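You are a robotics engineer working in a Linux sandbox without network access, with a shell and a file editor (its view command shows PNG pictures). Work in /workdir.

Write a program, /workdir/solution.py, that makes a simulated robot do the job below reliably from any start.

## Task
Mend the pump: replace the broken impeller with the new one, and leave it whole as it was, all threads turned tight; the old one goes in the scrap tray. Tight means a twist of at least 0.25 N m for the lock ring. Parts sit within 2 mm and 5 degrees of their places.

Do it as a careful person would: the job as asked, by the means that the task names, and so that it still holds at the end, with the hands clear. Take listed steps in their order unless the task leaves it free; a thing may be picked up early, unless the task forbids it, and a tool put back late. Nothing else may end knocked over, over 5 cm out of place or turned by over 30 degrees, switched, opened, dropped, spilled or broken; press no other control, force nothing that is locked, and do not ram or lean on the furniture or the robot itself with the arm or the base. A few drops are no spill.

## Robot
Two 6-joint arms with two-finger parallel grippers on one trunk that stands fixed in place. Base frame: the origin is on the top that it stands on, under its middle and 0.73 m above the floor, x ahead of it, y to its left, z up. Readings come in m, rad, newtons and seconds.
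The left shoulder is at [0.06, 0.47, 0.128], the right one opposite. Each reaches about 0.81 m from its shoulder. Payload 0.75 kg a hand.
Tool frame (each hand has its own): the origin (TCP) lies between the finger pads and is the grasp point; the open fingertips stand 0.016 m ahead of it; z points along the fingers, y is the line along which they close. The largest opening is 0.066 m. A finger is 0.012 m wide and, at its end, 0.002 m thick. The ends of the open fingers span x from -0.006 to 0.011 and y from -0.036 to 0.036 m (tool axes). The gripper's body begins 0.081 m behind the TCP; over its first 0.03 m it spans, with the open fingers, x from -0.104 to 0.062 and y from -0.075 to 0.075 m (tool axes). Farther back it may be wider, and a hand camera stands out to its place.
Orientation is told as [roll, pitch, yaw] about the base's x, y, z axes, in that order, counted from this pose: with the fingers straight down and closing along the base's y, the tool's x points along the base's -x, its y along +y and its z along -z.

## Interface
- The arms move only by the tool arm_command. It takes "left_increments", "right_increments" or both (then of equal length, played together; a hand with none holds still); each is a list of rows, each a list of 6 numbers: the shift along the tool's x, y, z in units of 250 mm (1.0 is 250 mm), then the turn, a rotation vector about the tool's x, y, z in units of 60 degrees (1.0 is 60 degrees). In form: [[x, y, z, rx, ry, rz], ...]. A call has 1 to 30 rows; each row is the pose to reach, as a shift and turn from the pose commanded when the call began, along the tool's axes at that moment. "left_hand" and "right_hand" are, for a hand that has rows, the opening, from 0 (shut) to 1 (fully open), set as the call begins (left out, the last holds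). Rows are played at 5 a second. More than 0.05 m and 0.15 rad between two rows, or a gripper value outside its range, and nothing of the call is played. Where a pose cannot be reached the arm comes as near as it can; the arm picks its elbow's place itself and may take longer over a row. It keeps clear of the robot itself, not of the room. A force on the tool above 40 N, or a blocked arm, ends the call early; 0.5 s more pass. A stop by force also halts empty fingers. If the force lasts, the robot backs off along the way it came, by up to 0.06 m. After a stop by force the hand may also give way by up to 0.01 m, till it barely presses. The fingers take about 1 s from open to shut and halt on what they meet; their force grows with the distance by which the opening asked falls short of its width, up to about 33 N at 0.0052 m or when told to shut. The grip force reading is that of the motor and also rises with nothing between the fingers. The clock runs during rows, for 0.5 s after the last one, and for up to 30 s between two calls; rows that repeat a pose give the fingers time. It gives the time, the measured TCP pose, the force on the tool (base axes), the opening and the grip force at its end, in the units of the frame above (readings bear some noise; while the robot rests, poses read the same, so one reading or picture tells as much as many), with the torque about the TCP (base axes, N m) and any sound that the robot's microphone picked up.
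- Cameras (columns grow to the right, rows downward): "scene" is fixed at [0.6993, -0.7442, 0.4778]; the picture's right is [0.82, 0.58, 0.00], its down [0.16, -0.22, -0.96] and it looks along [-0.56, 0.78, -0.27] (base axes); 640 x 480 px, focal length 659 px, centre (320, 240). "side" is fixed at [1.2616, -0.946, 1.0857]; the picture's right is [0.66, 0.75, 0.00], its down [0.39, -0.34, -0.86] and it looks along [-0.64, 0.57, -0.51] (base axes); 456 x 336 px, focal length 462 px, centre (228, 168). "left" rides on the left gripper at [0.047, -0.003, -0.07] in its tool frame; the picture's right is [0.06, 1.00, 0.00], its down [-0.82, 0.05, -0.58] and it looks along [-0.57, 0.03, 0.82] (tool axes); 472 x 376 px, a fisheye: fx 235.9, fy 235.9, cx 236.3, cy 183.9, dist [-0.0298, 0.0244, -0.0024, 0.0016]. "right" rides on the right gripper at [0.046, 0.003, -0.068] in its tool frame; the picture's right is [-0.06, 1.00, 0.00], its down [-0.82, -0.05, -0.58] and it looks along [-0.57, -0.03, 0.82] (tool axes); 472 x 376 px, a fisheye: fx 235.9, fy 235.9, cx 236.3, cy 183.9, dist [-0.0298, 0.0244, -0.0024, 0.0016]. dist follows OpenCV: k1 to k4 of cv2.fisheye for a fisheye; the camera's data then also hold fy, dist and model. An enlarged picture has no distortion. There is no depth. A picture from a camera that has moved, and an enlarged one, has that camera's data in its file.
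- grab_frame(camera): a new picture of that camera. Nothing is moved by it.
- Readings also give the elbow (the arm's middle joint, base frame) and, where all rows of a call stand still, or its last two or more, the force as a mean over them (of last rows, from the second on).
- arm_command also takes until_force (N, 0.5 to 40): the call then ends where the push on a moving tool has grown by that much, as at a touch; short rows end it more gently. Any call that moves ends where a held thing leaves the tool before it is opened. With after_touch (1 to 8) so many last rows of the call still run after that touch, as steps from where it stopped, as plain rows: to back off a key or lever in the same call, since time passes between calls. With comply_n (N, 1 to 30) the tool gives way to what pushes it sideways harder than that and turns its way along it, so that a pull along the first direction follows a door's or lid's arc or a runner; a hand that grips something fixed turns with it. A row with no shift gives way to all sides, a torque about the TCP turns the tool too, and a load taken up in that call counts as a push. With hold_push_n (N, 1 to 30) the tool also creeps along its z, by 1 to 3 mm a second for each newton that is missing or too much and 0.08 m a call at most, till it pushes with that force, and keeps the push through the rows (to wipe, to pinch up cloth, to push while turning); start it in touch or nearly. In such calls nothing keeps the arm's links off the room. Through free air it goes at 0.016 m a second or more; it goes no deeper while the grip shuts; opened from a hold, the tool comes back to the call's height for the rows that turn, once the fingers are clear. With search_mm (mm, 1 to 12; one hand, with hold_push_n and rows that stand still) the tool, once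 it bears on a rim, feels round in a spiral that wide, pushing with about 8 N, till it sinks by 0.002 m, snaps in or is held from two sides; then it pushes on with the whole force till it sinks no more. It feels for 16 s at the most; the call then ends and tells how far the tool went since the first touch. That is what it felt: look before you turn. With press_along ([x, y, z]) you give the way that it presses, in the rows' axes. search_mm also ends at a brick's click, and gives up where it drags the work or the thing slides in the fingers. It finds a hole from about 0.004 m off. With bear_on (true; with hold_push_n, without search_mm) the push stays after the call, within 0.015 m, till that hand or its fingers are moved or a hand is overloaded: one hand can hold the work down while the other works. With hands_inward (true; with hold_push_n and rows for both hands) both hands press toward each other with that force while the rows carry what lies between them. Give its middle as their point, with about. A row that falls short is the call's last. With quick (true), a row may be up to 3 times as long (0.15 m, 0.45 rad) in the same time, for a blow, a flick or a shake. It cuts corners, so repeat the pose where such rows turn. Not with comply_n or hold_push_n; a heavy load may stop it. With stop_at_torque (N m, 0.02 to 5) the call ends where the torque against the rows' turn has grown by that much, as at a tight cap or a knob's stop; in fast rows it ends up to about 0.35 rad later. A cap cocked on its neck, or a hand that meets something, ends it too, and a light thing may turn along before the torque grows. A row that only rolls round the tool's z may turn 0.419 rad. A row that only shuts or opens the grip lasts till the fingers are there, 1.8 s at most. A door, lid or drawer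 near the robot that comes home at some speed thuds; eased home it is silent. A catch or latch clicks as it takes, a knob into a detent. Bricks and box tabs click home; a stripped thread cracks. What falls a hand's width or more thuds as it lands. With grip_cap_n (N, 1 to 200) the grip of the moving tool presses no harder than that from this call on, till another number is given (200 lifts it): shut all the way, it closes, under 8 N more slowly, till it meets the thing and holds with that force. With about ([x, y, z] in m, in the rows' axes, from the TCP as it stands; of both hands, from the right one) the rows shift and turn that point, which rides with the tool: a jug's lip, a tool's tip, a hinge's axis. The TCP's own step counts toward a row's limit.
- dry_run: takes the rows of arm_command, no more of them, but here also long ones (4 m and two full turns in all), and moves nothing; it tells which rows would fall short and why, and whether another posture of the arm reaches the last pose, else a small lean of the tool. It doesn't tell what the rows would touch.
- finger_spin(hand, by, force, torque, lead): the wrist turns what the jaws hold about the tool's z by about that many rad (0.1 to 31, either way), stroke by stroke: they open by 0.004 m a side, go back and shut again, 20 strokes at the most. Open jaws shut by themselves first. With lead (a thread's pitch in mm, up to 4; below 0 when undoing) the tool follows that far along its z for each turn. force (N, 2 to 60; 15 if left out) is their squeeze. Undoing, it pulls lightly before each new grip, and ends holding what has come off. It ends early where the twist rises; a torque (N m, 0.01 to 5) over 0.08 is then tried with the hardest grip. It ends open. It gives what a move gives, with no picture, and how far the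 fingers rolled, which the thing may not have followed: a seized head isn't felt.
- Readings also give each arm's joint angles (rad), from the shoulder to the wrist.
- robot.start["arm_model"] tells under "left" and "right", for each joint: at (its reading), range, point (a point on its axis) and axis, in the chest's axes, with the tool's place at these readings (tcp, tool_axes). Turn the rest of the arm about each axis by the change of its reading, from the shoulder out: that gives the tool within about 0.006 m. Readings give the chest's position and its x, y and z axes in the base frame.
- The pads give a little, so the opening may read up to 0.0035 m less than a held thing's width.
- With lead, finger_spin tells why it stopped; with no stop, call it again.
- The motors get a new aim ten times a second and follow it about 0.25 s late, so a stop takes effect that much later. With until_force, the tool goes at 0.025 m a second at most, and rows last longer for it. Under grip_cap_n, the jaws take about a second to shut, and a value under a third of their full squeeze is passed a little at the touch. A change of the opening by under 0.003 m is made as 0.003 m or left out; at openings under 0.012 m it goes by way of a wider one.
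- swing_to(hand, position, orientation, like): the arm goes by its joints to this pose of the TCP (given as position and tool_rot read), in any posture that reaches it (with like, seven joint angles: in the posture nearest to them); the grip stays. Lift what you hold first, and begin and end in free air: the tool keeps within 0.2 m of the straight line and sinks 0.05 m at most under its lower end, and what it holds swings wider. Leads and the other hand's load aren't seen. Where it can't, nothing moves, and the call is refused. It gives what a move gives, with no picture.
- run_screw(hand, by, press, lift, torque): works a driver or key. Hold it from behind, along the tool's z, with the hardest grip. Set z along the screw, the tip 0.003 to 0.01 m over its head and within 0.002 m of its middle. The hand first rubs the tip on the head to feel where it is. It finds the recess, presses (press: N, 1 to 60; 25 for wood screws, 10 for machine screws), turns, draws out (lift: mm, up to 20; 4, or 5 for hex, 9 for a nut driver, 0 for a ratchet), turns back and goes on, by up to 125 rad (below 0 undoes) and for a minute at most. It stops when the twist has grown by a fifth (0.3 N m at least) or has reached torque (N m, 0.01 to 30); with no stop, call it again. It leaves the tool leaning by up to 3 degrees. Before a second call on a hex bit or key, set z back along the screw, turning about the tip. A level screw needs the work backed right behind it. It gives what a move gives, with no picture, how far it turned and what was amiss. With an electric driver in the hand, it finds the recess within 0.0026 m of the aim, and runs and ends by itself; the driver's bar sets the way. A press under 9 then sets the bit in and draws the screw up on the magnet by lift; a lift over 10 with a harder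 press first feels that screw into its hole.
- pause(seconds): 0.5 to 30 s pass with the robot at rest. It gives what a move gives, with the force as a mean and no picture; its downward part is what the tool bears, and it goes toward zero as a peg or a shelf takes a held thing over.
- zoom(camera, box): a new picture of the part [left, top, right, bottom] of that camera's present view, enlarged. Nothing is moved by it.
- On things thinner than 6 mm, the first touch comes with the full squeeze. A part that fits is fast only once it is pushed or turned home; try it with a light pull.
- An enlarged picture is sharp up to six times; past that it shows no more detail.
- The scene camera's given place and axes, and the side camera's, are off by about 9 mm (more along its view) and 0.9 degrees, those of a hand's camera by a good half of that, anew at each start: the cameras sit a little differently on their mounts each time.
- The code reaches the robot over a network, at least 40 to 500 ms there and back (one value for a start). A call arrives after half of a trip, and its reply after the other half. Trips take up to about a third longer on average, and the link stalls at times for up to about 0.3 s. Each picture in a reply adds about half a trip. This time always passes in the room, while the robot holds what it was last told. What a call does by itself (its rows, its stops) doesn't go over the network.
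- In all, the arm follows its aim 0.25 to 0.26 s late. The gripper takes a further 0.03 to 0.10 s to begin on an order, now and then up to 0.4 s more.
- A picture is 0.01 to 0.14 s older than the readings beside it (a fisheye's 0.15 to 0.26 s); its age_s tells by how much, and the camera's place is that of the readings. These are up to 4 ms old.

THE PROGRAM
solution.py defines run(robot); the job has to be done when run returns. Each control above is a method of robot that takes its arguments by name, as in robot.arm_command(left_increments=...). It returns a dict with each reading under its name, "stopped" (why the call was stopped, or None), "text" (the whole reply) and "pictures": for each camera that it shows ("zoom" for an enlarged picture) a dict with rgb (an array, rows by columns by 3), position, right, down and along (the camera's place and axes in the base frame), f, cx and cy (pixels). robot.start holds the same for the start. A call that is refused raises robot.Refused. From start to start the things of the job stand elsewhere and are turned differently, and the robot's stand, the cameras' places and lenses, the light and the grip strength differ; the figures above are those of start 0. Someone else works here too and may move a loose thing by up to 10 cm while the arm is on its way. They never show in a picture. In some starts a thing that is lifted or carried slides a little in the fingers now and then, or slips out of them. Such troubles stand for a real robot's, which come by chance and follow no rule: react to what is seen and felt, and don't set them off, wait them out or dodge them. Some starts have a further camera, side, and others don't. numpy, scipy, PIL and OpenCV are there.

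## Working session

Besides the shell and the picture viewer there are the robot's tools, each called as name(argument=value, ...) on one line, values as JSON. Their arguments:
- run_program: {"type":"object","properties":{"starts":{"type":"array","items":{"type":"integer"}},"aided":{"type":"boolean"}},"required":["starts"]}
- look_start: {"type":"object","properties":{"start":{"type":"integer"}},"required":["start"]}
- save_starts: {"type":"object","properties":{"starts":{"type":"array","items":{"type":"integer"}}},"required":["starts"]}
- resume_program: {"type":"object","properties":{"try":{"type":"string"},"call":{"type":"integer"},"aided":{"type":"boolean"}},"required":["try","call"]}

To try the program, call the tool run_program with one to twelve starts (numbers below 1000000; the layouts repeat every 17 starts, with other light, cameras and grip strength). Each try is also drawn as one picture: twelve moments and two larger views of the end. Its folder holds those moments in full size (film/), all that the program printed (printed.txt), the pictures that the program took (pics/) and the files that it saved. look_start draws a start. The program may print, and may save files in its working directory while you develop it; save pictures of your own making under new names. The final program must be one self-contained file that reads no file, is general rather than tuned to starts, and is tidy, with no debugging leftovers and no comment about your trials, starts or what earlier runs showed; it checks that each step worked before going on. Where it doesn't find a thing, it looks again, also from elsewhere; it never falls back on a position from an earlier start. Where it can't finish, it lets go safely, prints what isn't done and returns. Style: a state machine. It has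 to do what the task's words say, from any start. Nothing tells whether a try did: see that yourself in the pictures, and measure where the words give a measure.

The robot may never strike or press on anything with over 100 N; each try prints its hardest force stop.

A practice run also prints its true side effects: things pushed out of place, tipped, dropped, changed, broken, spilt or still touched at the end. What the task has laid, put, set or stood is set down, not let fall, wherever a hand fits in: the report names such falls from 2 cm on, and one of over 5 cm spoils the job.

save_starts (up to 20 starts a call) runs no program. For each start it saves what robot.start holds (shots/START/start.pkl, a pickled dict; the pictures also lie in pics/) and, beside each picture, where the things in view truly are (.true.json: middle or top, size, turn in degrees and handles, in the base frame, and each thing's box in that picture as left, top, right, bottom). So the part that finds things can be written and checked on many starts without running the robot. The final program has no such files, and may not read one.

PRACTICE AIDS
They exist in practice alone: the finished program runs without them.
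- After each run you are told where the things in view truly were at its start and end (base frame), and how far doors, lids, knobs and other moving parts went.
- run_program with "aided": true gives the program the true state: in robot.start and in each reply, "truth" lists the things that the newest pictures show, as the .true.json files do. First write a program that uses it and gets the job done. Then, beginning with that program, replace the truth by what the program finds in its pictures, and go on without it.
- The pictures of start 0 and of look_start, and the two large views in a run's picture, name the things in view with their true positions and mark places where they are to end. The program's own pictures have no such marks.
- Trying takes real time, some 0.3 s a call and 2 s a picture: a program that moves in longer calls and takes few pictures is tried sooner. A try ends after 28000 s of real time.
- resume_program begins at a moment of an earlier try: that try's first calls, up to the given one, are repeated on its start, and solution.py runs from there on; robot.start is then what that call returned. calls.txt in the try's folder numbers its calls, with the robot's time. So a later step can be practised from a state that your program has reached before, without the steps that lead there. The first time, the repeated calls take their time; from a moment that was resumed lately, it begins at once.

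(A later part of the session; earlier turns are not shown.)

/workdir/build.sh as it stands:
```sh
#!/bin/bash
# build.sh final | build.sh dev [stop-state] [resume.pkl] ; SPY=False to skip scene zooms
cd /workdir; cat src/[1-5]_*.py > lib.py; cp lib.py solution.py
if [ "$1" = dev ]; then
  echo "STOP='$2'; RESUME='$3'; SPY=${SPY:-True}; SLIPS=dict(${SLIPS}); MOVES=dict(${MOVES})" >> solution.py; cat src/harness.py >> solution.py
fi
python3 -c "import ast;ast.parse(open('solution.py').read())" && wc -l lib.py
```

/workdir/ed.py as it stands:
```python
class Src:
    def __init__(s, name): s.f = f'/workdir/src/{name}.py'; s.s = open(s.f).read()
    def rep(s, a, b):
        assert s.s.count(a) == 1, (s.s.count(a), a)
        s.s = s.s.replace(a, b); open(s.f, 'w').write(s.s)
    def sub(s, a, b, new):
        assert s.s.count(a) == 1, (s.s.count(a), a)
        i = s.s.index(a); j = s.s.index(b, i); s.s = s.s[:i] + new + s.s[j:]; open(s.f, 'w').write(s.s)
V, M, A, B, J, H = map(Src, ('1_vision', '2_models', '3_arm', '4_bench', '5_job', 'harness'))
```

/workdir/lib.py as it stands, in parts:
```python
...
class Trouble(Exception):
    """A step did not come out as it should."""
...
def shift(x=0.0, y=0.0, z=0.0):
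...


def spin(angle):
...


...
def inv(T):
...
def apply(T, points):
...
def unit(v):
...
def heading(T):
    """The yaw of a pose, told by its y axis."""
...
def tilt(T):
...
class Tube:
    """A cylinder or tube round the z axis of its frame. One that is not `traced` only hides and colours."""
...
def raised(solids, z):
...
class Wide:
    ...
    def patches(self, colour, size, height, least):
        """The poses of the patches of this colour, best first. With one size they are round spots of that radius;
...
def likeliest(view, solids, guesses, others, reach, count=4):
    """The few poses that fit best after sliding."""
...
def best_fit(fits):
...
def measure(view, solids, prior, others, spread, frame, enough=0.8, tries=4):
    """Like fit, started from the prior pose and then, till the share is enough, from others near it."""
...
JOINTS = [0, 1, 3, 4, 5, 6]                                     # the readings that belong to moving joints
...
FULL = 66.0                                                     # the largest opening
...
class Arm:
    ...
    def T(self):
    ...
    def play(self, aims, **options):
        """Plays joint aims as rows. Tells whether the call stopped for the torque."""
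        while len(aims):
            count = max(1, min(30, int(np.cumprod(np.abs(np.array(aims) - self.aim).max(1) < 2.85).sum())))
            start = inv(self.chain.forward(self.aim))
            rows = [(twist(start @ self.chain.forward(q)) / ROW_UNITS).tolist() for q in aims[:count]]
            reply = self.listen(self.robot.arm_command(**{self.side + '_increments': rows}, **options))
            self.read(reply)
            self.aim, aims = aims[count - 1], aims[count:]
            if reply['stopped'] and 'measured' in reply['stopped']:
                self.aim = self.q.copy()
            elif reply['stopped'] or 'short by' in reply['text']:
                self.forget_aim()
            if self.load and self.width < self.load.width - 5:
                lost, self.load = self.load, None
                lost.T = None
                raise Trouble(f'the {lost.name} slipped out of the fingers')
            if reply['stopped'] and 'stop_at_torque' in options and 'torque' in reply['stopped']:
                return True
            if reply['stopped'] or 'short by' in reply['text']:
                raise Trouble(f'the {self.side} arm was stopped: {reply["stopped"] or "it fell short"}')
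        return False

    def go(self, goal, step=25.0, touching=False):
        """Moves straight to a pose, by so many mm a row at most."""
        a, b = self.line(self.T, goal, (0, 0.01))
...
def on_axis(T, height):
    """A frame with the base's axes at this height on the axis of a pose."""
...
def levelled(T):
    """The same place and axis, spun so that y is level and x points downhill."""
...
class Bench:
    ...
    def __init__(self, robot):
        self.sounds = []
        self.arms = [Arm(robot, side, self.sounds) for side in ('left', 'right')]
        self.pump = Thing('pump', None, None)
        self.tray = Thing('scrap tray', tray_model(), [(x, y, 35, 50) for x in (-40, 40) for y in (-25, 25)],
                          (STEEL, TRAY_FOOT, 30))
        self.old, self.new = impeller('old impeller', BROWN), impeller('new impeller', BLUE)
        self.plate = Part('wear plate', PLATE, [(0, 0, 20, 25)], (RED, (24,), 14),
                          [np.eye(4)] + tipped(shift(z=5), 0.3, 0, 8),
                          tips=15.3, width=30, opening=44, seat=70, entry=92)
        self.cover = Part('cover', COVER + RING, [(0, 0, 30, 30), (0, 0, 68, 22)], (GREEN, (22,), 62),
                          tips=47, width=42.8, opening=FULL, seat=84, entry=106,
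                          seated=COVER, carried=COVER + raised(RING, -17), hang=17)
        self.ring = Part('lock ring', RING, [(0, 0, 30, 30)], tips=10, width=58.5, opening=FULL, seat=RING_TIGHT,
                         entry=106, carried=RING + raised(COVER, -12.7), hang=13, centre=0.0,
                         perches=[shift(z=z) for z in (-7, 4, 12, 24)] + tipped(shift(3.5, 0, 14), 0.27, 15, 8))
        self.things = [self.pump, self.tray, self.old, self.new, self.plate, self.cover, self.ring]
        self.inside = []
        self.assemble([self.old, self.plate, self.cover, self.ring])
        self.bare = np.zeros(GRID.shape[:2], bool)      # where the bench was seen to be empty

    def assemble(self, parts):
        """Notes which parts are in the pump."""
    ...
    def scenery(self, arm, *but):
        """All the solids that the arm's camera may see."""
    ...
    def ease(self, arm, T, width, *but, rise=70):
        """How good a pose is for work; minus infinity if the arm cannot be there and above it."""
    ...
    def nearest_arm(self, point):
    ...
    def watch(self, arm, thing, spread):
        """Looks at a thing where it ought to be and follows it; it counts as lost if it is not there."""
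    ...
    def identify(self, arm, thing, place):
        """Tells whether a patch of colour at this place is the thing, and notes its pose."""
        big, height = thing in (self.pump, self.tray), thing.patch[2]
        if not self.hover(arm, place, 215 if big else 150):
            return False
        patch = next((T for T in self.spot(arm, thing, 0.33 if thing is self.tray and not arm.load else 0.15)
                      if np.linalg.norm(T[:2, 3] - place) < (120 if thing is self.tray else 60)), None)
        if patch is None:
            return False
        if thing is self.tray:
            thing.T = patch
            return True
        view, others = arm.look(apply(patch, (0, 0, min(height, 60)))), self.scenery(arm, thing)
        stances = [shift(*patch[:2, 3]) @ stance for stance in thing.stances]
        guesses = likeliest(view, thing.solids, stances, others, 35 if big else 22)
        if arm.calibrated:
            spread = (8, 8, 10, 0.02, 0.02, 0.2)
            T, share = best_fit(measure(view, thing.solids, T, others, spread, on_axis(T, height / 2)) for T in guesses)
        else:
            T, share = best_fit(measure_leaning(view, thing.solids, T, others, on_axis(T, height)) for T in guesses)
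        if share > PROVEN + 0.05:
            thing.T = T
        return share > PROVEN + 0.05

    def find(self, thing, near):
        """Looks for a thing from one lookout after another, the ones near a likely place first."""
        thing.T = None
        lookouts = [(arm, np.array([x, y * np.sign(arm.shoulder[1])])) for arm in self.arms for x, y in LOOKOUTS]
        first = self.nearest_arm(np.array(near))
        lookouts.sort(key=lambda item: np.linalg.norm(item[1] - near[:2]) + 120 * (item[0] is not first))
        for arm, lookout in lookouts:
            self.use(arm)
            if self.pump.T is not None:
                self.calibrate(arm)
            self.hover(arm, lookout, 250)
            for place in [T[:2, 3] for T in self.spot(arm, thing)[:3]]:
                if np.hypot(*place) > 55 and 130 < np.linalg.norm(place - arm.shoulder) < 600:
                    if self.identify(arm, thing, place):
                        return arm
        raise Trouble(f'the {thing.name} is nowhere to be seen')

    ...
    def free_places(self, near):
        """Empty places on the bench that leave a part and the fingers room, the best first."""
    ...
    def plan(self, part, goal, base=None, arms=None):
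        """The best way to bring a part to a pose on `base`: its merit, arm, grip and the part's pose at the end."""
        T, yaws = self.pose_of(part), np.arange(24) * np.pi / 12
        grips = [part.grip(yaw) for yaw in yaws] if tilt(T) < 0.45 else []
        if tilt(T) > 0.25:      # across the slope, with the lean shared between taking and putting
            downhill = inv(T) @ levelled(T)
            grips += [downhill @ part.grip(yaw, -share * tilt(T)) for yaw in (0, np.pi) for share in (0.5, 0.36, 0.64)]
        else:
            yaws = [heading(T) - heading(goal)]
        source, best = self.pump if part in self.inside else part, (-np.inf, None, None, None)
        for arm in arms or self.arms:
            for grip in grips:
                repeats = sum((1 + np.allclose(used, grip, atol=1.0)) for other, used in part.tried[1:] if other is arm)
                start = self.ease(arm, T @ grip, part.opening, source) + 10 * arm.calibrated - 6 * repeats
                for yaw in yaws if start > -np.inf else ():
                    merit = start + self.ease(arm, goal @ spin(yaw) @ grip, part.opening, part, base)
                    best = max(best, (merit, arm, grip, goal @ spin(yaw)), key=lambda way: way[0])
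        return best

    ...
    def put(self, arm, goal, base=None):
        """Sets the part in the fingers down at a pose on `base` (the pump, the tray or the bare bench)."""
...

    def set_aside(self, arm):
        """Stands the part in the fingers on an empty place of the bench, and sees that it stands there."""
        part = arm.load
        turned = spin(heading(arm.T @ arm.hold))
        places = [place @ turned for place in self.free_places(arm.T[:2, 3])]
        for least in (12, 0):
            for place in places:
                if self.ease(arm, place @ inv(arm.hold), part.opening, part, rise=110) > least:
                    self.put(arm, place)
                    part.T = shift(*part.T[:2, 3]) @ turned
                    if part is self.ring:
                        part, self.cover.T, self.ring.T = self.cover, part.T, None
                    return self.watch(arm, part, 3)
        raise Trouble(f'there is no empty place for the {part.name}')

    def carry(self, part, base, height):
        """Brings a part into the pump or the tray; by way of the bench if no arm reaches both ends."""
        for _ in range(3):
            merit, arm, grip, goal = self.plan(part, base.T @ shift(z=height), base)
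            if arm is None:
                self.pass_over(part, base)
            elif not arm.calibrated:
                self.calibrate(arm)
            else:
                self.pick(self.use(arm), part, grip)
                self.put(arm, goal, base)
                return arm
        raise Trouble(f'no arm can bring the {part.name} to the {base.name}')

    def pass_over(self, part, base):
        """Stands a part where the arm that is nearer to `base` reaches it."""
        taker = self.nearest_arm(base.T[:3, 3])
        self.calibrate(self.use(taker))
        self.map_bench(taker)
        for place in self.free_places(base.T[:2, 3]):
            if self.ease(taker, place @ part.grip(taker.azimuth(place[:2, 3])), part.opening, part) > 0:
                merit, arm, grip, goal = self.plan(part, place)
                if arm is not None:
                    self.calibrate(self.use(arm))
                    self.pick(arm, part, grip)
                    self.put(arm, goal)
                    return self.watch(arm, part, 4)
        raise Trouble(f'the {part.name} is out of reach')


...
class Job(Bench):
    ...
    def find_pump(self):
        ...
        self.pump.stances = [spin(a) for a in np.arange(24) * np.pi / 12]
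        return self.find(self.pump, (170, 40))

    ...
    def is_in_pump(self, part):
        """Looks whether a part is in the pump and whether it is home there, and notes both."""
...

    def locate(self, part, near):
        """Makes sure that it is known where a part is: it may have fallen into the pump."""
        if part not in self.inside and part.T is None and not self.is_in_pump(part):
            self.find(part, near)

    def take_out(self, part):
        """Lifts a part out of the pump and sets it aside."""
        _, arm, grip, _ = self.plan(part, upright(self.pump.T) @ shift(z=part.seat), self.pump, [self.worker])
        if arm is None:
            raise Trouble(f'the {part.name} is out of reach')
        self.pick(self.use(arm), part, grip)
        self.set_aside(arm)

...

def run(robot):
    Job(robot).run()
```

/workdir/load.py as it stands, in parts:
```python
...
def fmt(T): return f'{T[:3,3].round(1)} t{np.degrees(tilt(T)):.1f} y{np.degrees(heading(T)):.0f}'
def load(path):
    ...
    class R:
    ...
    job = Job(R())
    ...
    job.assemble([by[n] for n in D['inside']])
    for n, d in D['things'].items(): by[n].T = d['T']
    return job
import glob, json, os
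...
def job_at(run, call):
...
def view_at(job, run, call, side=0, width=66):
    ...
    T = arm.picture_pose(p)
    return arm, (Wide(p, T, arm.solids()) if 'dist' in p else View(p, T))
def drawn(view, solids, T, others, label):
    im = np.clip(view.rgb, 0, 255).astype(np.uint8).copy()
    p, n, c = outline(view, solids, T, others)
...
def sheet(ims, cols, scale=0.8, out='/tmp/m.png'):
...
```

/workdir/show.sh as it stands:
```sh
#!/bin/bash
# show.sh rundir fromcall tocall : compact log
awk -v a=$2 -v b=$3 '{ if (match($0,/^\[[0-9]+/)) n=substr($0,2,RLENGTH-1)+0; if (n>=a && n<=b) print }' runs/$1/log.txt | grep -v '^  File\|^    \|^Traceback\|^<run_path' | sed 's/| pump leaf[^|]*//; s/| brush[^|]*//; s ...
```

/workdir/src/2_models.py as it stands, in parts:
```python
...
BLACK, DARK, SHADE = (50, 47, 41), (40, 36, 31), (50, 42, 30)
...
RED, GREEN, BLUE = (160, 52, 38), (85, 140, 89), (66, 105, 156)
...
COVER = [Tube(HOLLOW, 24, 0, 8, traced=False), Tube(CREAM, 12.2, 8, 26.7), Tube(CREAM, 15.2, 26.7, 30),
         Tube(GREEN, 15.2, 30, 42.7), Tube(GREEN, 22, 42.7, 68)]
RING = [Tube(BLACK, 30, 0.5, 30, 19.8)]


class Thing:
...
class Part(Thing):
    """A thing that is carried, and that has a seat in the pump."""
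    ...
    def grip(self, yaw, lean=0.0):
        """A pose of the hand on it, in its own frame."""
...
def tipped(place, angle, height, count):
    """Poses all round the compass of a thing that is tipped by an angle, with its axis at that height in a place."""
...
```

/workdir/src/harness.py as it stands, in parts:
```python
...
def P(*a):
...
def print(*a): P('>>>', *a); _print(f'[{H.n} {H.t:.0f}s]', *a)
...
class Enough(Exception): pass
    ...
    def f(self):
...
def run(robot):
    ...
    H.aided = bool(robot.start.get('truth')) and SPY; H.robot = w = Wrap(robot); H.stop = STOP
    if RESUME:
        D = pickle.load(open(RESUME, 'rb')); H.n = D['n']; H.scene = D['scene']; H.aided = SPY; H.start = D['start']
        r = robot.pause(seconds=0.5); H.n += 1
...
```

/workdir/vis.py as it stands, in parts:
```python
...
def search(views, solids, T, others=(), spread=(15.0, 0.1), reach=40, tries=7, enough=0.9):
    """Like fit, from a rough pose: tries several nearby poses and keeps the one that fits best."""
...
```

```bash
cd /workdir; cat > /tmp/v3.py <<'EOF'
import sys; sys.path.insert(0, '/workdir')
from load import *
cases = {422: (141, (95, 35, 25), (69, 47, 24)), 423: (133, (232, 39, 25), (257, 51, 25)), 424: (129, (223, 102, 25), (245, 119, 24)), 425: (127, (85, 101, 25), (58, 108, 24)),
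         426: (131, (272, 10, 27), (296, 23, 23)), 427: (133, (116, 65, 30), (93, 80, 25)), 432: (131, (246, 117, 33), (271, 128, 26)), 434: (137, (235, 84, 35), (260, 96, 29))}
body = {422: (185, 50), 423: (135, 50), 424: (135, 50), 425: (185, 50), 426: (185, 0), 427: (185, 50), 432: (185, 50), 434: (185, 50)}
models = {'a': COVER + [Tube(BLACK, 31, 2, 35, traced=False)], 'b': COVER + raised(RING, 3)}
ims = []
for s, (call, c, st) in cases.items():
    run = f'061_start{s}'; job = job_at(run, call); job.assemble([job.old, job.plate])
    arm, wide = view_at(job, run, call - 1); P = wide.patches(GREEN, (20,), 28, 0.15)
    arm, view = view_at(job, run, call); others = job.scenery(arm, job.cover)
    off = np.r_[job.pump.T[:2, 3] - body[s], 0]; axis = unit(np.subtract(st, c)); tru = np.array(st) + off + 2 * axis
    for k, S in models.items():
        stances = [shift(*P[0][:2, 3]) @ t for t in tipped(shift(z=25), 1.68, 51, 16)]
        guesses = likeliest(view, S, stances, others, 22)
        fits = [measure(view, S, T, others, (8, 8, 6, 0.12, 0.12, 0.2), on_axis(T, 51)) for T in guesses]; T, share = best_fit(fits)
        print(s, k, 'patch', (P[0][:2, 3] - tru[:2]).round(), [round(f[1], 2) for f in fits], 'miss', (apply(T, (0, 0, 51)) - tru).round(1), 'axis', np.degrees(np.arccos(T[:3, 2] @ axis)).round(1), 'tilt', np.degrees([tilt(T), np.arccos(axis[2])]))
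        ims.append(drawn(view, S, T, others, f'{s}{k} {share:.2f}'))
sheet(ims, 4)
EOF
python3 /tmp/v3.py
```

```text
422 a patch [ 2. -1.] [0.75, 0.54, 0.5, 0.59] miss [ 0.2 -3.7 -2.2] axis 2.4 tilt [94. 92.]
422 b patch [ 2. -1.] [0.49, 0.49, 0.4, 0.38] miss [-4.9 -0.9 -1.9] axis 170.3 tilt [97.1 92. ]
423 a patch [ 4. -2.] [0.92, 0.83, 0.54, 0.46] miss [-0.1 -2.8  1. ] axis 1.0 tilt [90.8 90. ]
423 b patch [ 4. -2.] [0.54, 0.28, 0.53, 0.33] miss [ 2.5 -3.1 -1.6] axis 4.6 tilt [87.6 90. ]
424 a patch [1. 1.] [0.92, 0.74, 0.53, 0.4] miss [-1.  -0.5 -0.2] axis 0.9 tilt [93.  92.1]
424 b patch [1. 1.] [0.65, 0.33, 0.3, 0.23] miss [-0.3 -0.5 -0.6] axis 2.0 tilt [92.1 92.1]
425 a patch [-2.  2.] [0.8, 0.4, 0.35, 0.41] miss [-7.8  4.3 -0.1] axis 173.6 tilt [94.  92.1]
425 b patch [-2.  2.] [0.53, 0.35, 0.44, 0.25] miss [-1.   0.8 -2.3] axis 3.0 tilt [91.2 92.1]
426 a patch [-0.  3.] [0.63, 0.55, 0.9, 0.4] miss [ 0.5  0.5 -1.3] axis 1.0 tilt [98.4 98.3]
426 b patch [-0.  3.] [0.36, 0.33, 0.34, 0.46] miss [-0.1  1.   0.1] axis 1.4 tilt [98.8 98.3]
427 a patch [-3.  2.] [0.74, 0.53, 0.79, 0.87] miss [-0.2 -1.9  1.1] axis 2.8 tilt [101.4 100.3]
427 b patch [-3.  2.] [0.38, 0.41, 0.38, 0.32] miss [-0.5 -2.1  0.2] axis 2.7 tilt [ 97.8 100.3]
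432 a patch [0. 3.] [0.87, 0.79, 0.55, 0.48] miss [-1.1  0.5 -2.2] axis 3.1 tilt [101.3 104.4]
432 b patch [0. 3.] [0.31, 0.42, 0.56, 0.3] miss [-1.5  0.4 -1.4] axis 2.5 tilt [102.9 104.4]
434 a patch [ 2. -1.] [0.7, 0.93, 0.7, 0.5] miss [ 0.2 -0.9 -1.5] axis 1.0 tilt [101.9 102.2]
434 b patch [ 2. -1.] [0.48, 0.29, 0.46, 0.38] miss [-0.9  0.3  1.7] axis 1.1 tilt [101.6 102.2]
```

View /tmp/m.png

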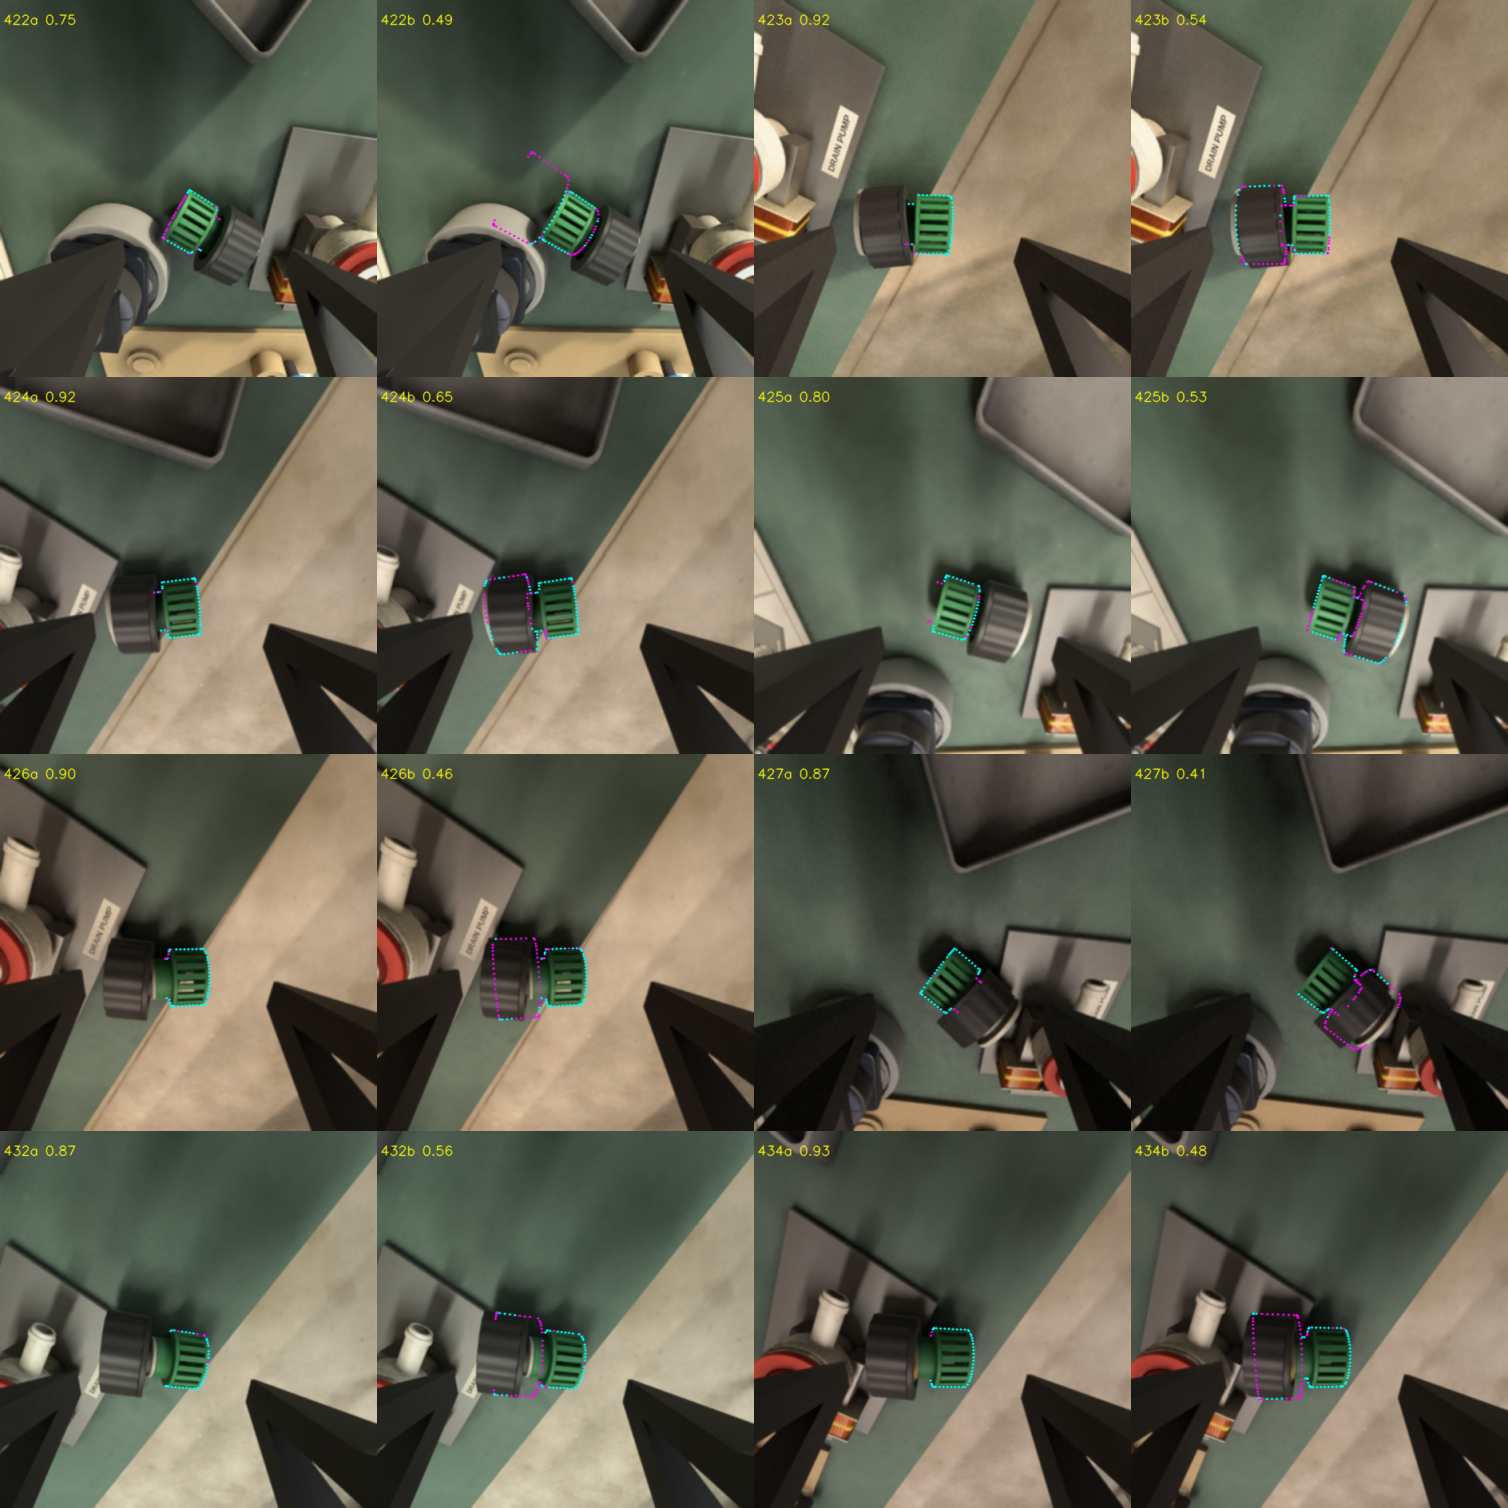

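```bash
cd /workdir; sed -i "s/^models = .*/models = {'c': COVER + [Tube(BLACK, 30.4, 0, 35, traced=False), Tube(BLACK, 30.5, 10, 26)], 'd': COVER + [Tube(BLACK, 30.5, 0, 35, traced=False), Tube(BLACK, 30.5, 8, 28)]}/" /tmp/v3.py; sed -i "s/(8, 8, 6, 0.12, 0.12, 0.2)/(8, 8, 10, 0.12, 0.12, 0.2)/" /tmp/v3.py; python3 /tmp/v3.py
```

```text
422 c patch [ 2. -1.] [0.76, 0.44, 0.35, 0.32] miss [ 1.  -1.8  1.7] axis 5.9 tilt [97.5 92. ]
422 d patch [ 2. -1.] [0.76, 0.43, 0.38, 0.34] miss [ 1.1 -3.5 -1.1] axis 5.1 tilt [96.7 92. ]
423 c patch [ 4. -2.] [0.68, 0.65, 0.41, 0.33] miss [-0.4 -4.4 -0.1] axis 6.0 tilt [95.1 90. ]
423 d patch [ 4. -2.] [0.66, 0.64, 0.4, 0.32] miss [-0.4 -4.4 -0.1] axis 6.1 tilt [95.1 90. ]
424 c patch [1. 1.] [0.81, 0.4, 0.58, 0.3] miss [-0.8 -0.8 -0.7] axis 1.9 tilt [93.6 92.1]
424 d patch [1. 1.] [0.79, 0.35, 0.54, 0.31] miss [-1.  -0.8 -0.4] axis 2.2 tilt [94.  92.1]
425 c patch [-2.  2.] [0.79, 0.57, 0.79, 0.33] miss [2.1 2.3 2.6] axis 5.2 tilt [96.9 92.1]
425 d patch [-2.  2.] [0.46, 0.57, 0.76, 0.26] miss [1.2 1.9 0.8] axis 2.8 tilt [94.8 92.1]
426 c patch [-0.  3.] [0.46, 0.73, 0.45, 0.4] miss [ 1.2  0.2 -2.5] axis 2.4 tilt [97.8 98.3]
426 d patch [-0.  3.] [0.49, 0.74, 0.43, 0.35] miss [ 1.   0.2 -2.2] axis 1.6 tilt [98.2 98.3]
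427 c patch [-3.  2.] [0.52, 0.48, 0.68, 0.4] miss [-0.4 -2.4 -0.4] axis 3.1 tilt [ 97.3 100.3]
427 d patch [-3.  2.] [0.57, 0.51, 0.7, 0.28] miss [-0.4 -2.4 -0.3] axis 3.2 tilt [ 97.1 100.3]
432 c patch [0. 3.] [0.8, 0.52, 0.31, 0.36] miss [-0.5  0.1 -2.9] axis 4.7 tilt [101.  104.4]
432 d patch [0. 3.] [0.77, 0.57, 0.41, 0.29] miss [-0.4  0.1 -3. ] axis 4.6 tilt [101.  104.4]
434 c patch [ 2. -1.] [0.78, 0.53, 0.4, 0.43] miss [ 1.3 -1.2 -3. ] axis 2.8 tilt [100.2 102.2]
434 d patch [ 2. -1.] [0.75, 0.5, 0.38, 0.39] miss [ 1.2 -1.1 -3. ] axis 2.8 tilt [100.  102.2]
```

```bash
cd /workdir; python3 - <<'EOF'
from ed import *
M.rep("RING = [Tube(BLACK, 30, 0.5, 30, 19.8)]\n", "RING = [Tube(BLACK, 30, 0.5, 30, 19.8)]\nSLID_RING = [Tube(BLACK, 30.5, 0, 35, traced=False), Tube(BLACK, 30.5, 8, 28)]  # somewhere along the cover's neck\n")
B.rep('''        self.things = [self.pump, self.tray, self.old, self.new, self.plate, self.cover, self.ring]
''', '''        self.toppled = Part('toppled cover', COVER + SLID_RING, self.cover.hull, (GREEN, (20,), 28),
                            tipped(shift(z=25), 1.68, 51, 16), tips=51, width=42.8, opening=FULL, seat=84, entry=106,
                            carried=self.cover.carried, hang=17)
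        self.things = [self.pump, self.tray, self.old, self.new, self.plate, self.cover, self.ring, self.toppled]
''')
B.rep('''    def find(self, thing, near):
        """Looks for a thing from one lookout after another, the ones near a likely place first."""
''', '''    def search(self, thing, near):
        """Looks for a thing from one lookout after another, those near a likely place first. Tells if it showed."""
''')
B.rep('''                        return arm
        raise Trouble(f'the {thing.name} is nowhere to be seen')
''', '''                        return True
        return False

    def find(self, thing, near):
        if not self.search(thing, near):
            raise Trouble(f'the {thing.name} is nowhere to be seen')
''')
J.rep("        return self.find(self.pump, (170, 40))", "        self.find(self.pump, (170, 40))")
B.rep('''            grips += [downhill @ part.grip(yaw, -share * tilt(T)) for yaw in (0, np.pi) for share in (0.5, 0.36, 0.64)]
''', '''            grips += [downhill @ part.grip(yaw, -share * tilt(T))
                      for yaw in (0, np.pi) for share in (0.5, 0.36, 0.64, 0.74, 0.84)]
''')
EOF
./build.sh dev
cat > /tmp/v4.py <<'EOF'
import sys, time; sys.path.insert(0, '/workdir')
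from load import *
cases = {422: 141, 423: 133, 424: 129, 425: 127, 426: 131, 427: 133, 432: 131, 434: 137}
for s, call in cases.items():
    run = f'061_start{s}'; job = job_at(run, call); job.assemble([job.old, job.plate]); part = job.toppled
    arm, wide = view_at(job, run, call - 1); P = wide.patches(*part.patch, 0.15)
    arm, view = view_at(job, run, call); others = job.scenery(arm, job.cover)
    guesses = likeliest(view, part.solids, [shift(*P[0][:2, 3]) @ t for t in part.stances], others, 22)
    part.T, share = best_fit(measure(view, part.solids, T, others, (8, 8, 10, 0.02, 0.02, 0.2), on_axis(T, 14)) for T in guesses)
    print(s, round(share, 2), fmt(part.T), part.T[:3, 2].round(2).tolist())
    t = time.time(); places = job.free_places(job.pump.T[:2, 3])
    for k, place in enumerate(places[:60:6]):
        m, a, g, goal = job.plan(part, place)
        if a: print('   bench', k * 6, place[:2, 3], a.side, round(m, 1), fmt(part.T @ g), fmt(goal @ g), round(time.time() - t, 1)); break
    m, a, g, goal = job.plan(part, job.pump.T @ shift(z=84), job.pump)
    if a: print('   pump', a.side, round(m, 1), fmt(part.T @ g), fmt(goal @ g))
    d = inv(part.T) @ levelled(part.T)
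    print('   starts', [[round(float(job.ease(a, part.T @ d @ part.grip(y, -sh * tilt(part.T)), 66, part))  if job.ease(a, part.T @ d @ part.grip(y, -sh * tilt(part.T)), 66, part) > -1e9 else -99) for sh in (.36, .5, .64, .74, .84, .94, 1.1)] for a in job.arms for y in (0, np.pi)])
EOF
python3 /tmp/v4.py
```

```text
1705 lib.py
422 0.62 [133.7  31.5  30.9] t96.2 y-25 [-0.92, 0.38, -0.11]
   starts [[-99, -99, -99, -99, -99, -99, -6], [-99, -99, -99, -99, -99, -99, 2], [-99, -99, -99, -99, -99, -99, -7], [-99, -99, -99, -99, -99, -99, -5]]
423 0.6 [305.8  77.9  32.4] t96.1 y30 [-0.88, -0.46, -0.11]
   bench 0 [172. 188.] left 8.2 [253.6  50.5  38.1] t145.4 y28 [183.1 183.4  58.1] t118.5 y-23 0.3
   pump left 36.8 [257.2  52.4  38.9] t164.6 y28 [140.2  52.3 138.2] t99.3 y7
   starts [[-99, -99, -99, -99, -1, 14, 15], [-99, -99, -8, 3, 13, 15, 16], [-99, -99, -99, -99, -8, 7, -99], [-99, -99, -9, 3, 14, 15, -99]]
424 0.76 [205.9  86.4  28.8] t96.1 y44 [0.78, 0.61, -0.11]
   bench 0 [ 20. 108.] left 34.8 [254.3 124.4  33.2] t132.0 y-142 [ 12.3 115.7  60.8] t132.0 y135 0.4
   pump left 39.9 [249.1 120.3  35.3] t164.6 y-142 [147.7  49.1 138. ] t99.4 y-0
   starts [[-99, 4, 17, 17, 18, 18, 16], [-3, 11, 13, 14, 16, 18, -99], [-99, -99, -99, -99, -99, -99, -99], [-99, -99, -99, -99, -99, -99, -99]]
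425 0.7 [98.8 98.3 28.6] t96.2 y-17 [-0.96, 0.25, -0.11]
   bench 6 [252. 180.] left 22.9 [ 36.9 114.1  31. ] t118.4 y-14 [257.7 172.6  63.2] t145.4 y-53 0.6
   pump left 23.9 [ 35.2 114.6  28.4] t131.9 y166 [174.8  56.8 149.9] t132.2 y-68
   starts [[-99, -4, -4, -3, -3, -2, 0], [-12, -10, -8, -6, -4, -1, 1], [-99, -99, -99, -99, -99, -99, -5], [-99, -99, -99, -99, -99, -99, -9]]
426 0.7 [252.7  -1.1  25.4] t96.5 y34 [0.85, 0.51, -0.11]
   bench 0 [68. 76.] left 24.9 [307.5  31.9  27.4] t145.3 y31 [73.6 83.3 63.3] t118.3 y-127 0.4
   pump left 30.1 [299.8  27.3  31.6] t164.6 y-149 [192.8   5.9 138.5] t99.0 y23
   starts [[-99, -5, 10, 11, 12, 12, 7], [-11, 5, 7, 8, 10, 12, -99], [-99, -99, -99, -99, -99, 14, 10], [-99, -99, -99, -99, -99, 7, -99]]
427 0.68 [127.9  54.3  29.7] t96.5 y-35 [-0.84, 0.53, -0.11]
   starts [[-99, -99, -99, -99, -99, -99, -7], [-99, -99, -99, -99, -99, -99, -99], [-99, -99, -99, -99, -99, -99, -8], [-99, -99, -99, -99, -99, -99, -99]]
432 0.61 [233.3 113.6  29.8] t96.4 y32 [0.87, 0.48, -0.11]
   bench 0 [76. 76.] left 18.8 [289.1 144.5  32. ] t118.3 y-151 [77.2 85.2 63.2] t145.3 y83 0.3
   pump left 37.6 [281.4 140.2  36.1] t164.6 y-151 [201.4  59.9 138.5] t99.3 y9
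   starts [[-99, 5, 17, 18, 18, 18, 13], [-3, 11, 12, 13, 15, 17, -99], [-99, -99, -99, -99, -99, -99, -99], [-99, -99, -99, -99, -99, -99, -99]]
434 0.68 [213.4  70.7  32.8] t96.4 y32 [0.87, 0.48, -0.11]
   bench 0 [68. 68.] left 20.3 [269.2 101.7  35. ] t118.3 y-151 [69.2 77.2 63.2] t145.3 y82 0.3
   pump left 37.8 [261.4  97.4  39. ] t164.6 y-151 [191.6  50.  137.9] t99.0 y7
   starts [[-99, 7, 16, 17, 17, 17, -99], [0, 10, 12, 13, 15, 17, -4], [-99, -99, -99, -99, -99, -99, -99], [-99, -99, -99, -99, -99, -99, -15]]
```

```bash
cd /workdir; python3 - <<'EOF'
from ed import *
B.rep('''            grips += [downhill @ part.grip(yaw, -share * tilt(T))
                      for yaw in (0, np.pi) for share in (0.5, 0.36, 0.64, 0.74, 0.84)]
''', '''            grips += [downhill @ part.grip(yaw, -share * tilt(T)) for yaw in (0, np.pi) for share in (0.5, 0.36, 0.64)]
''')
B.rep('''            spread = (8, 8, 10, 0.02, 0.02, 0.2)
''', '''            lean = 0.12 if thing is self.toppled else 0.02
            spread = (8, 8, 10, lean, lean, 0.2)
''')
B.sub("    def set_aside(self, arm):", "    def carry(self", '''    def stand(self, arm, place):
        """Sets the part in the fingers down on the bare bench, and sees that it stands there."""
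        held = arm.load
        self.put(arm, place)
        part = self.cover if held in (self.ring, self.toppled) else held
        held.T, part.T = None, shift(*held.T[:2, 3]) @ spin(heading(place))
        self.watch(arm, part, 3)

    def set_aside(self, arm):
        """Stands the part in the fingers on an empty place of the bench."""
        part = arm.load
        places = [place @ spin(heading(arm.T @ arm.hold)) for place in self.free_places(arm.T[:2, 3])]
        for least in (12, 0):
            for place in places:
                if self.ease(arm, place @ inv(arm.hold), part.opening, part, rise=110) > least:
                    return self.stand(arm, place)
        raise Trouble(f'there is no empty place for the {part.name}')

''')
B.rep("                self.pass_over(part, base)\n", "                self.pass_over(part, self.nearest_arm(base.T[:3, 3]), base)\n")
B.rep('''    def pass_over(self, part, base):
        """Stands a part where the arm that is nearer to `base` reaches it."""
        taker = self.nearest_arm(base.T[:3, 3])
''', '''    def pass_over(self, part, taker, base):
        """Stands a part near `base`, where the arm that is to take it reaches it."""
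''')
B.rep('''                    self.put(arm, goal)
                    return self.watch(arm, part, 4)
''', '''                    return self.stand(arm, goal)
''')
J.sub("    def locate(self, part, near):", "    def take_out", '''    def locate(self, part, near):
        """Makes sure that it is known where a part is: it may have fallen into the pump, and the cover on its side."""
        self.toppled.T = None
        if part in self.inside or part.T is not None or self.is_in_pump(part) or self.search(part, near):
            return
        if part is not self.cover or not self.search(self.toppled, near):
            raise Trouble(f'the {part.name} is nowhere to be seen')
        self.pass_over(self.toppled, self.worker, self.pump)

''')
H.rep("for n, d in D['things'].items(): by[n].T = d['T']", "for n, d in D['things'].items(): by[n].T = d['T']\n        if MOVES.get('quick'): _s = job.search; job.search = lambda t, near: t is not job.cover and _s(t, near)")
EOF
ls runs/061_start{423,424,425,426,432,434}/state_open_top* | tr '\n' ' '; ./build.sh dev remove_plate /workdir/runs/061_start424/state_open_top_120.pkl
```

```text
runs/061_start423/state_open_top_124.pkl runs/061_start423/state_open_top_189.pkl runs/061_start423/state_open_top_244.pkl runs/061_start423/state_open_top_296.pkl runs/061_start423/state_open_top_34.pkl runs/061_start423/state_open_top_348.pkl runs/061_start423/state_open_top_400.pkl runs/061_start424/state_open_top_120.pkl runs/061_start424/state_open_top_186.pkl runs/061_start424/state_open_top_198.pkl runs/061_start424/state_open_top_209.pkl runs/061_start424/state_open_top_260.pkl runs/061_start424/state_open_top_273.pkl runs/061_start424/state_open_top_34.pkl runs/061_start425/state_open_top_118.pkl runs/061_start425/state_open_top_181.pkl runs/061_start425/state_open_top_228.pkl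 runs/061_start425/state_open_top_275.pkl runs/061_start425/state_open_top_323.pkl runs/061_start425/state_open_top_34.pkl runs/061_start425/state_open_top_370.pkl runs/061_start426/state_open_top_122.pkl runs/061_start426/state_open_top_191.pkl runs/061_start426/state_open_top_248.pkl runs/061_start426/state_open_top_305.pkl runs/061_start426/state_open_top_34.pkl runs/061_start426/state_open_top_362.pkl runs/061_start426/state_open_top_418.pkl runs/061_start432/state_open_top_122.pkl runs/061_start432/state_open_top_185.pkl runs/061_start432/state_open_top_235.pkl runs/061_start432/state_open_top_285.pkl runs/061_start432/state_open_top_336.pkl runs/061_start432/state_open_top_34.pkl runs/061_start432/state_open_top_387.pkl runs/061_start434/state_open_top_128.pkl runs/061_start434/state_open_top_196.pkl runs/061_start434/state_open_top_208.pkl runs/061_start434/state_open_top_262.pkl runs/061_start434/state_open_top_317.pkl runs/061_start434/state_open_top_34.pkl runs/061_start434/state_open_top_372.pkl 1710 lib.py
```

```bash
cd /workdir; python3 - <<'EOF'
from ed import *
H.rep("    if RESUME:\n", """    global RESUME
    if '*' in RESUME:
        import glob
        q = np.array([robot.start[s + '_joint angles'] for s in ('left', 'right')])[:, JOINTS]
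        RESUME = min(glob.glob(RESUME), key=lambda f: np.abs(np.array([a['q'] for a in pickle.load(open(f, 'rb'))['arms']]) - q).sum()); P('resume', RESUME)
    if RESUME:
""")
H.rep("def run(robot):\n", "def run(robot):\n    global RESUME\n")
H.rep("    global RESUME\n    if '*' in RESUME:", "    if '*' in RESUME:")
EOF
./build.sh dev remove_plate '/workdir/runs/061_start*/state_open_top_1[12]?.pkl'
```

```text
1710 lib.py
```

resume_program(try="061_start424", call=120, aided=true)

```text
start 424: the program ran to its end; ended at 409 s after 107 calls; force stops 0; side effects: none; picture: runs/062_start424/film.png
truly, at the start (base frame, m): new impeller middle [0.0, -0.201, 0.041], turned 146.0 degrees; pump cover middle [0.135, 0.05, 0.105], turned 90.0 degrees; slip ring middle [0.135, 0.05, 0.09], turned 90.0 degrees; lock ring middle [0.135, 0.05, 0.082], turned 90.0 degrees; inlet strainer middle [0.135, 0.05, 0.133], turned 90.0 degrees; scrap tray top [0.135, 0.265, 0.004], turned 108.0 degrees; scrap tray middle [0.135, 0.265, 0.018], turned 108.0 degrees; pump body middle [0.135, 0.05, 0.038], turned 90.0 degrees
truly, at the end (base frame, m): new impeller middle [0.0, -0.201, 0.041], turned 146.0 degrees; wear plate middle [0.135, 0.05, 0.08], turned 90.0 degrees; sealing ring middle [0.135, 0.05, 0.081], turned 90.0 degrees; pump cover middle [0.021, 0.14, 0.021], turned 97.0 degrees; lock ring middle [0.026, 0.141, 0.019], turned -82.0 degrees; inlet strainer middle [0.021, 0.14, 0.049], turned 97.0 degrees; broken impeller middle [0.135, 0.05, 0.056], turned 90.0 degrees; scrap tray top [0.135, 0.265, 0.004], turned 108.0 degrees; pump body middle [0.135, 0.05, 0.038], turned 90.0 degrees; scrap tray middle [0.135, 0.265, 0.018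], turned 108.0 degrees; pump leaflet middle [-0.261, 0.048, 0.133], turned 94.0 degrees; pump parts board middle [0.012, -0.229, 0.019], turned 92.0 degrees
[227 409s] end cpu 35
```

```bash
cd /workdir; ./show.sh 062_start424 185 300 260 | grep -v "colour" | tail -42; python3 mont.py /tmp/m.png 3 0.8 $(ls runs/062_start424/s*.jpg) $(ls runs/062_start424/m*.jpg | tail -4)
```

```text
[185 330s] identify cover 0.23 d [-18.1 8. 2.9 -0. 0. -0.4] [223.8 100.3 -0.4] t0.0 y-0
[188 340s] patches (85, 140, 89) [(252, 124, 0)]
[190 343s] patches (85, 140, 89) [(248, 120, 0)]
[191 343s] identify toppled cover 0.77 d [-1.7 3.1 -2.5 1.7 -2.3 -6.5] [206.3 86.5 27.5] t93.5 y42
[191 343s] identify toppled cover 0.44 d [-1.2 1.3 0.1 -0.4 -0.2 1.1] [227.4 172.1 29.4] t95.8 y-80
[191 343s] identify toppled cover 0.36 d [-1. 0.9 -0.8 -0.8 1.7 -2.9] [194.3 99.9 30.2] t98.2 y23
[191 343s] identify toppled cover 0.52 d [ 3.5 -2.5 -4.1 -1.9 2.3 -4.7] [292.7 156.8 25.4] t93.3 y44
[197 353s] plan toppled cover ('left', (38.7), '[254.5 124.8 34.6] t133.3 y-142', '[ 9.2 140. 61. ] t133.3 y-180')
[199 359s] see toppled cover 0.98 d [-1.1 0.3 -0.6 0.1 -0.1 0.3] [205.2 86.7 26.8] t93.4 y42
[201 362s] see toppled cover 0.94 d [-0.3 -0.1 -0.2 0.3 -0.4 -0.3] [204.9 86.6 26.4] t92.9 y41
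[202 364s] settled [0.5 0.2 1.3]
[204 366s] see toppled cover 0.92 d [ 0.2 0. -0.3 0.8 -1. -0.4] [204.9 86.8 25.6] t91.6 y40
[206 369s] closed toppled cover w 42.6 hold [-0.1 0. -1.9]
[208 372s] see_load cover 0.77 d [-0.6 -0.6 0.6 -0.3 0.9 -0. ] [200.8 89.1 54.4] t91.1 y39
[209 372s] TRUTH picked body [135. 50.] 90.0 | new impel [-135 -251 41] t0 | wear plat [ 0 0 80] t0 | sealing r [ 0 0 81] t0 | pump cove [85 53 55] t91 | slip ring [91 59 50] t89 | lock ring [89 57 48] t86 | inlet str [106 71 54] t91 | broken im [ 0 0 56] t0
[209 372s] leg [249.3 126.5 62.4] t133.3 y-142 -> [249.3 126.5 134.4] t133.3 y-142
[210 376s] leg [248.7 127.2 125.1] t132.9 y-142 -> [179.1 182.9 134.4] t172.6 y-160
[211 380s] leg [178.5 182.1 135.1] t172.7 y-161 -> [ 10.9 139.3 134.4] t135.6 y-179
[212 384s] leg [ 11.2 142.7 130.2] t135.2 y-179 -> [ 10.9 139.3 99.1] t135.6 y-179
[214 386s] see_load cover 0.73 d [ 0. 0. -0.1 -0.3 -0.1 -0.1] [ 20.8 138.3 36.9] t0.3 y-45
[222 403s] lowered toppled cover rest 2.0 xy [1.2 0.3] f [-0.4, 2.0, 12.6]
[226 409s] TRUTH released body [135. 50.] 90.0 | new impel [-135 -251 41] t0 | wear plat [ 0 0 80] t0 | sealing r [ 0 0 81] t0 | pump cove [-114 90 21] t0 | slip ring [-107 91 10] t15 | lock ring [-109 91 19] t1 | inlet str [-114 90 49] t0 | broken im [ 0 0 56
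[227 409s] see cover 0.69 d [ 1.3 -0.7 1.7 -0.1 0.1 0. ] [ 22.3 138.6 1.7] t0.1 y-45
[227 409s] ===== remove_plate cpu 35
[227 409s] >>> end cpu 35
```

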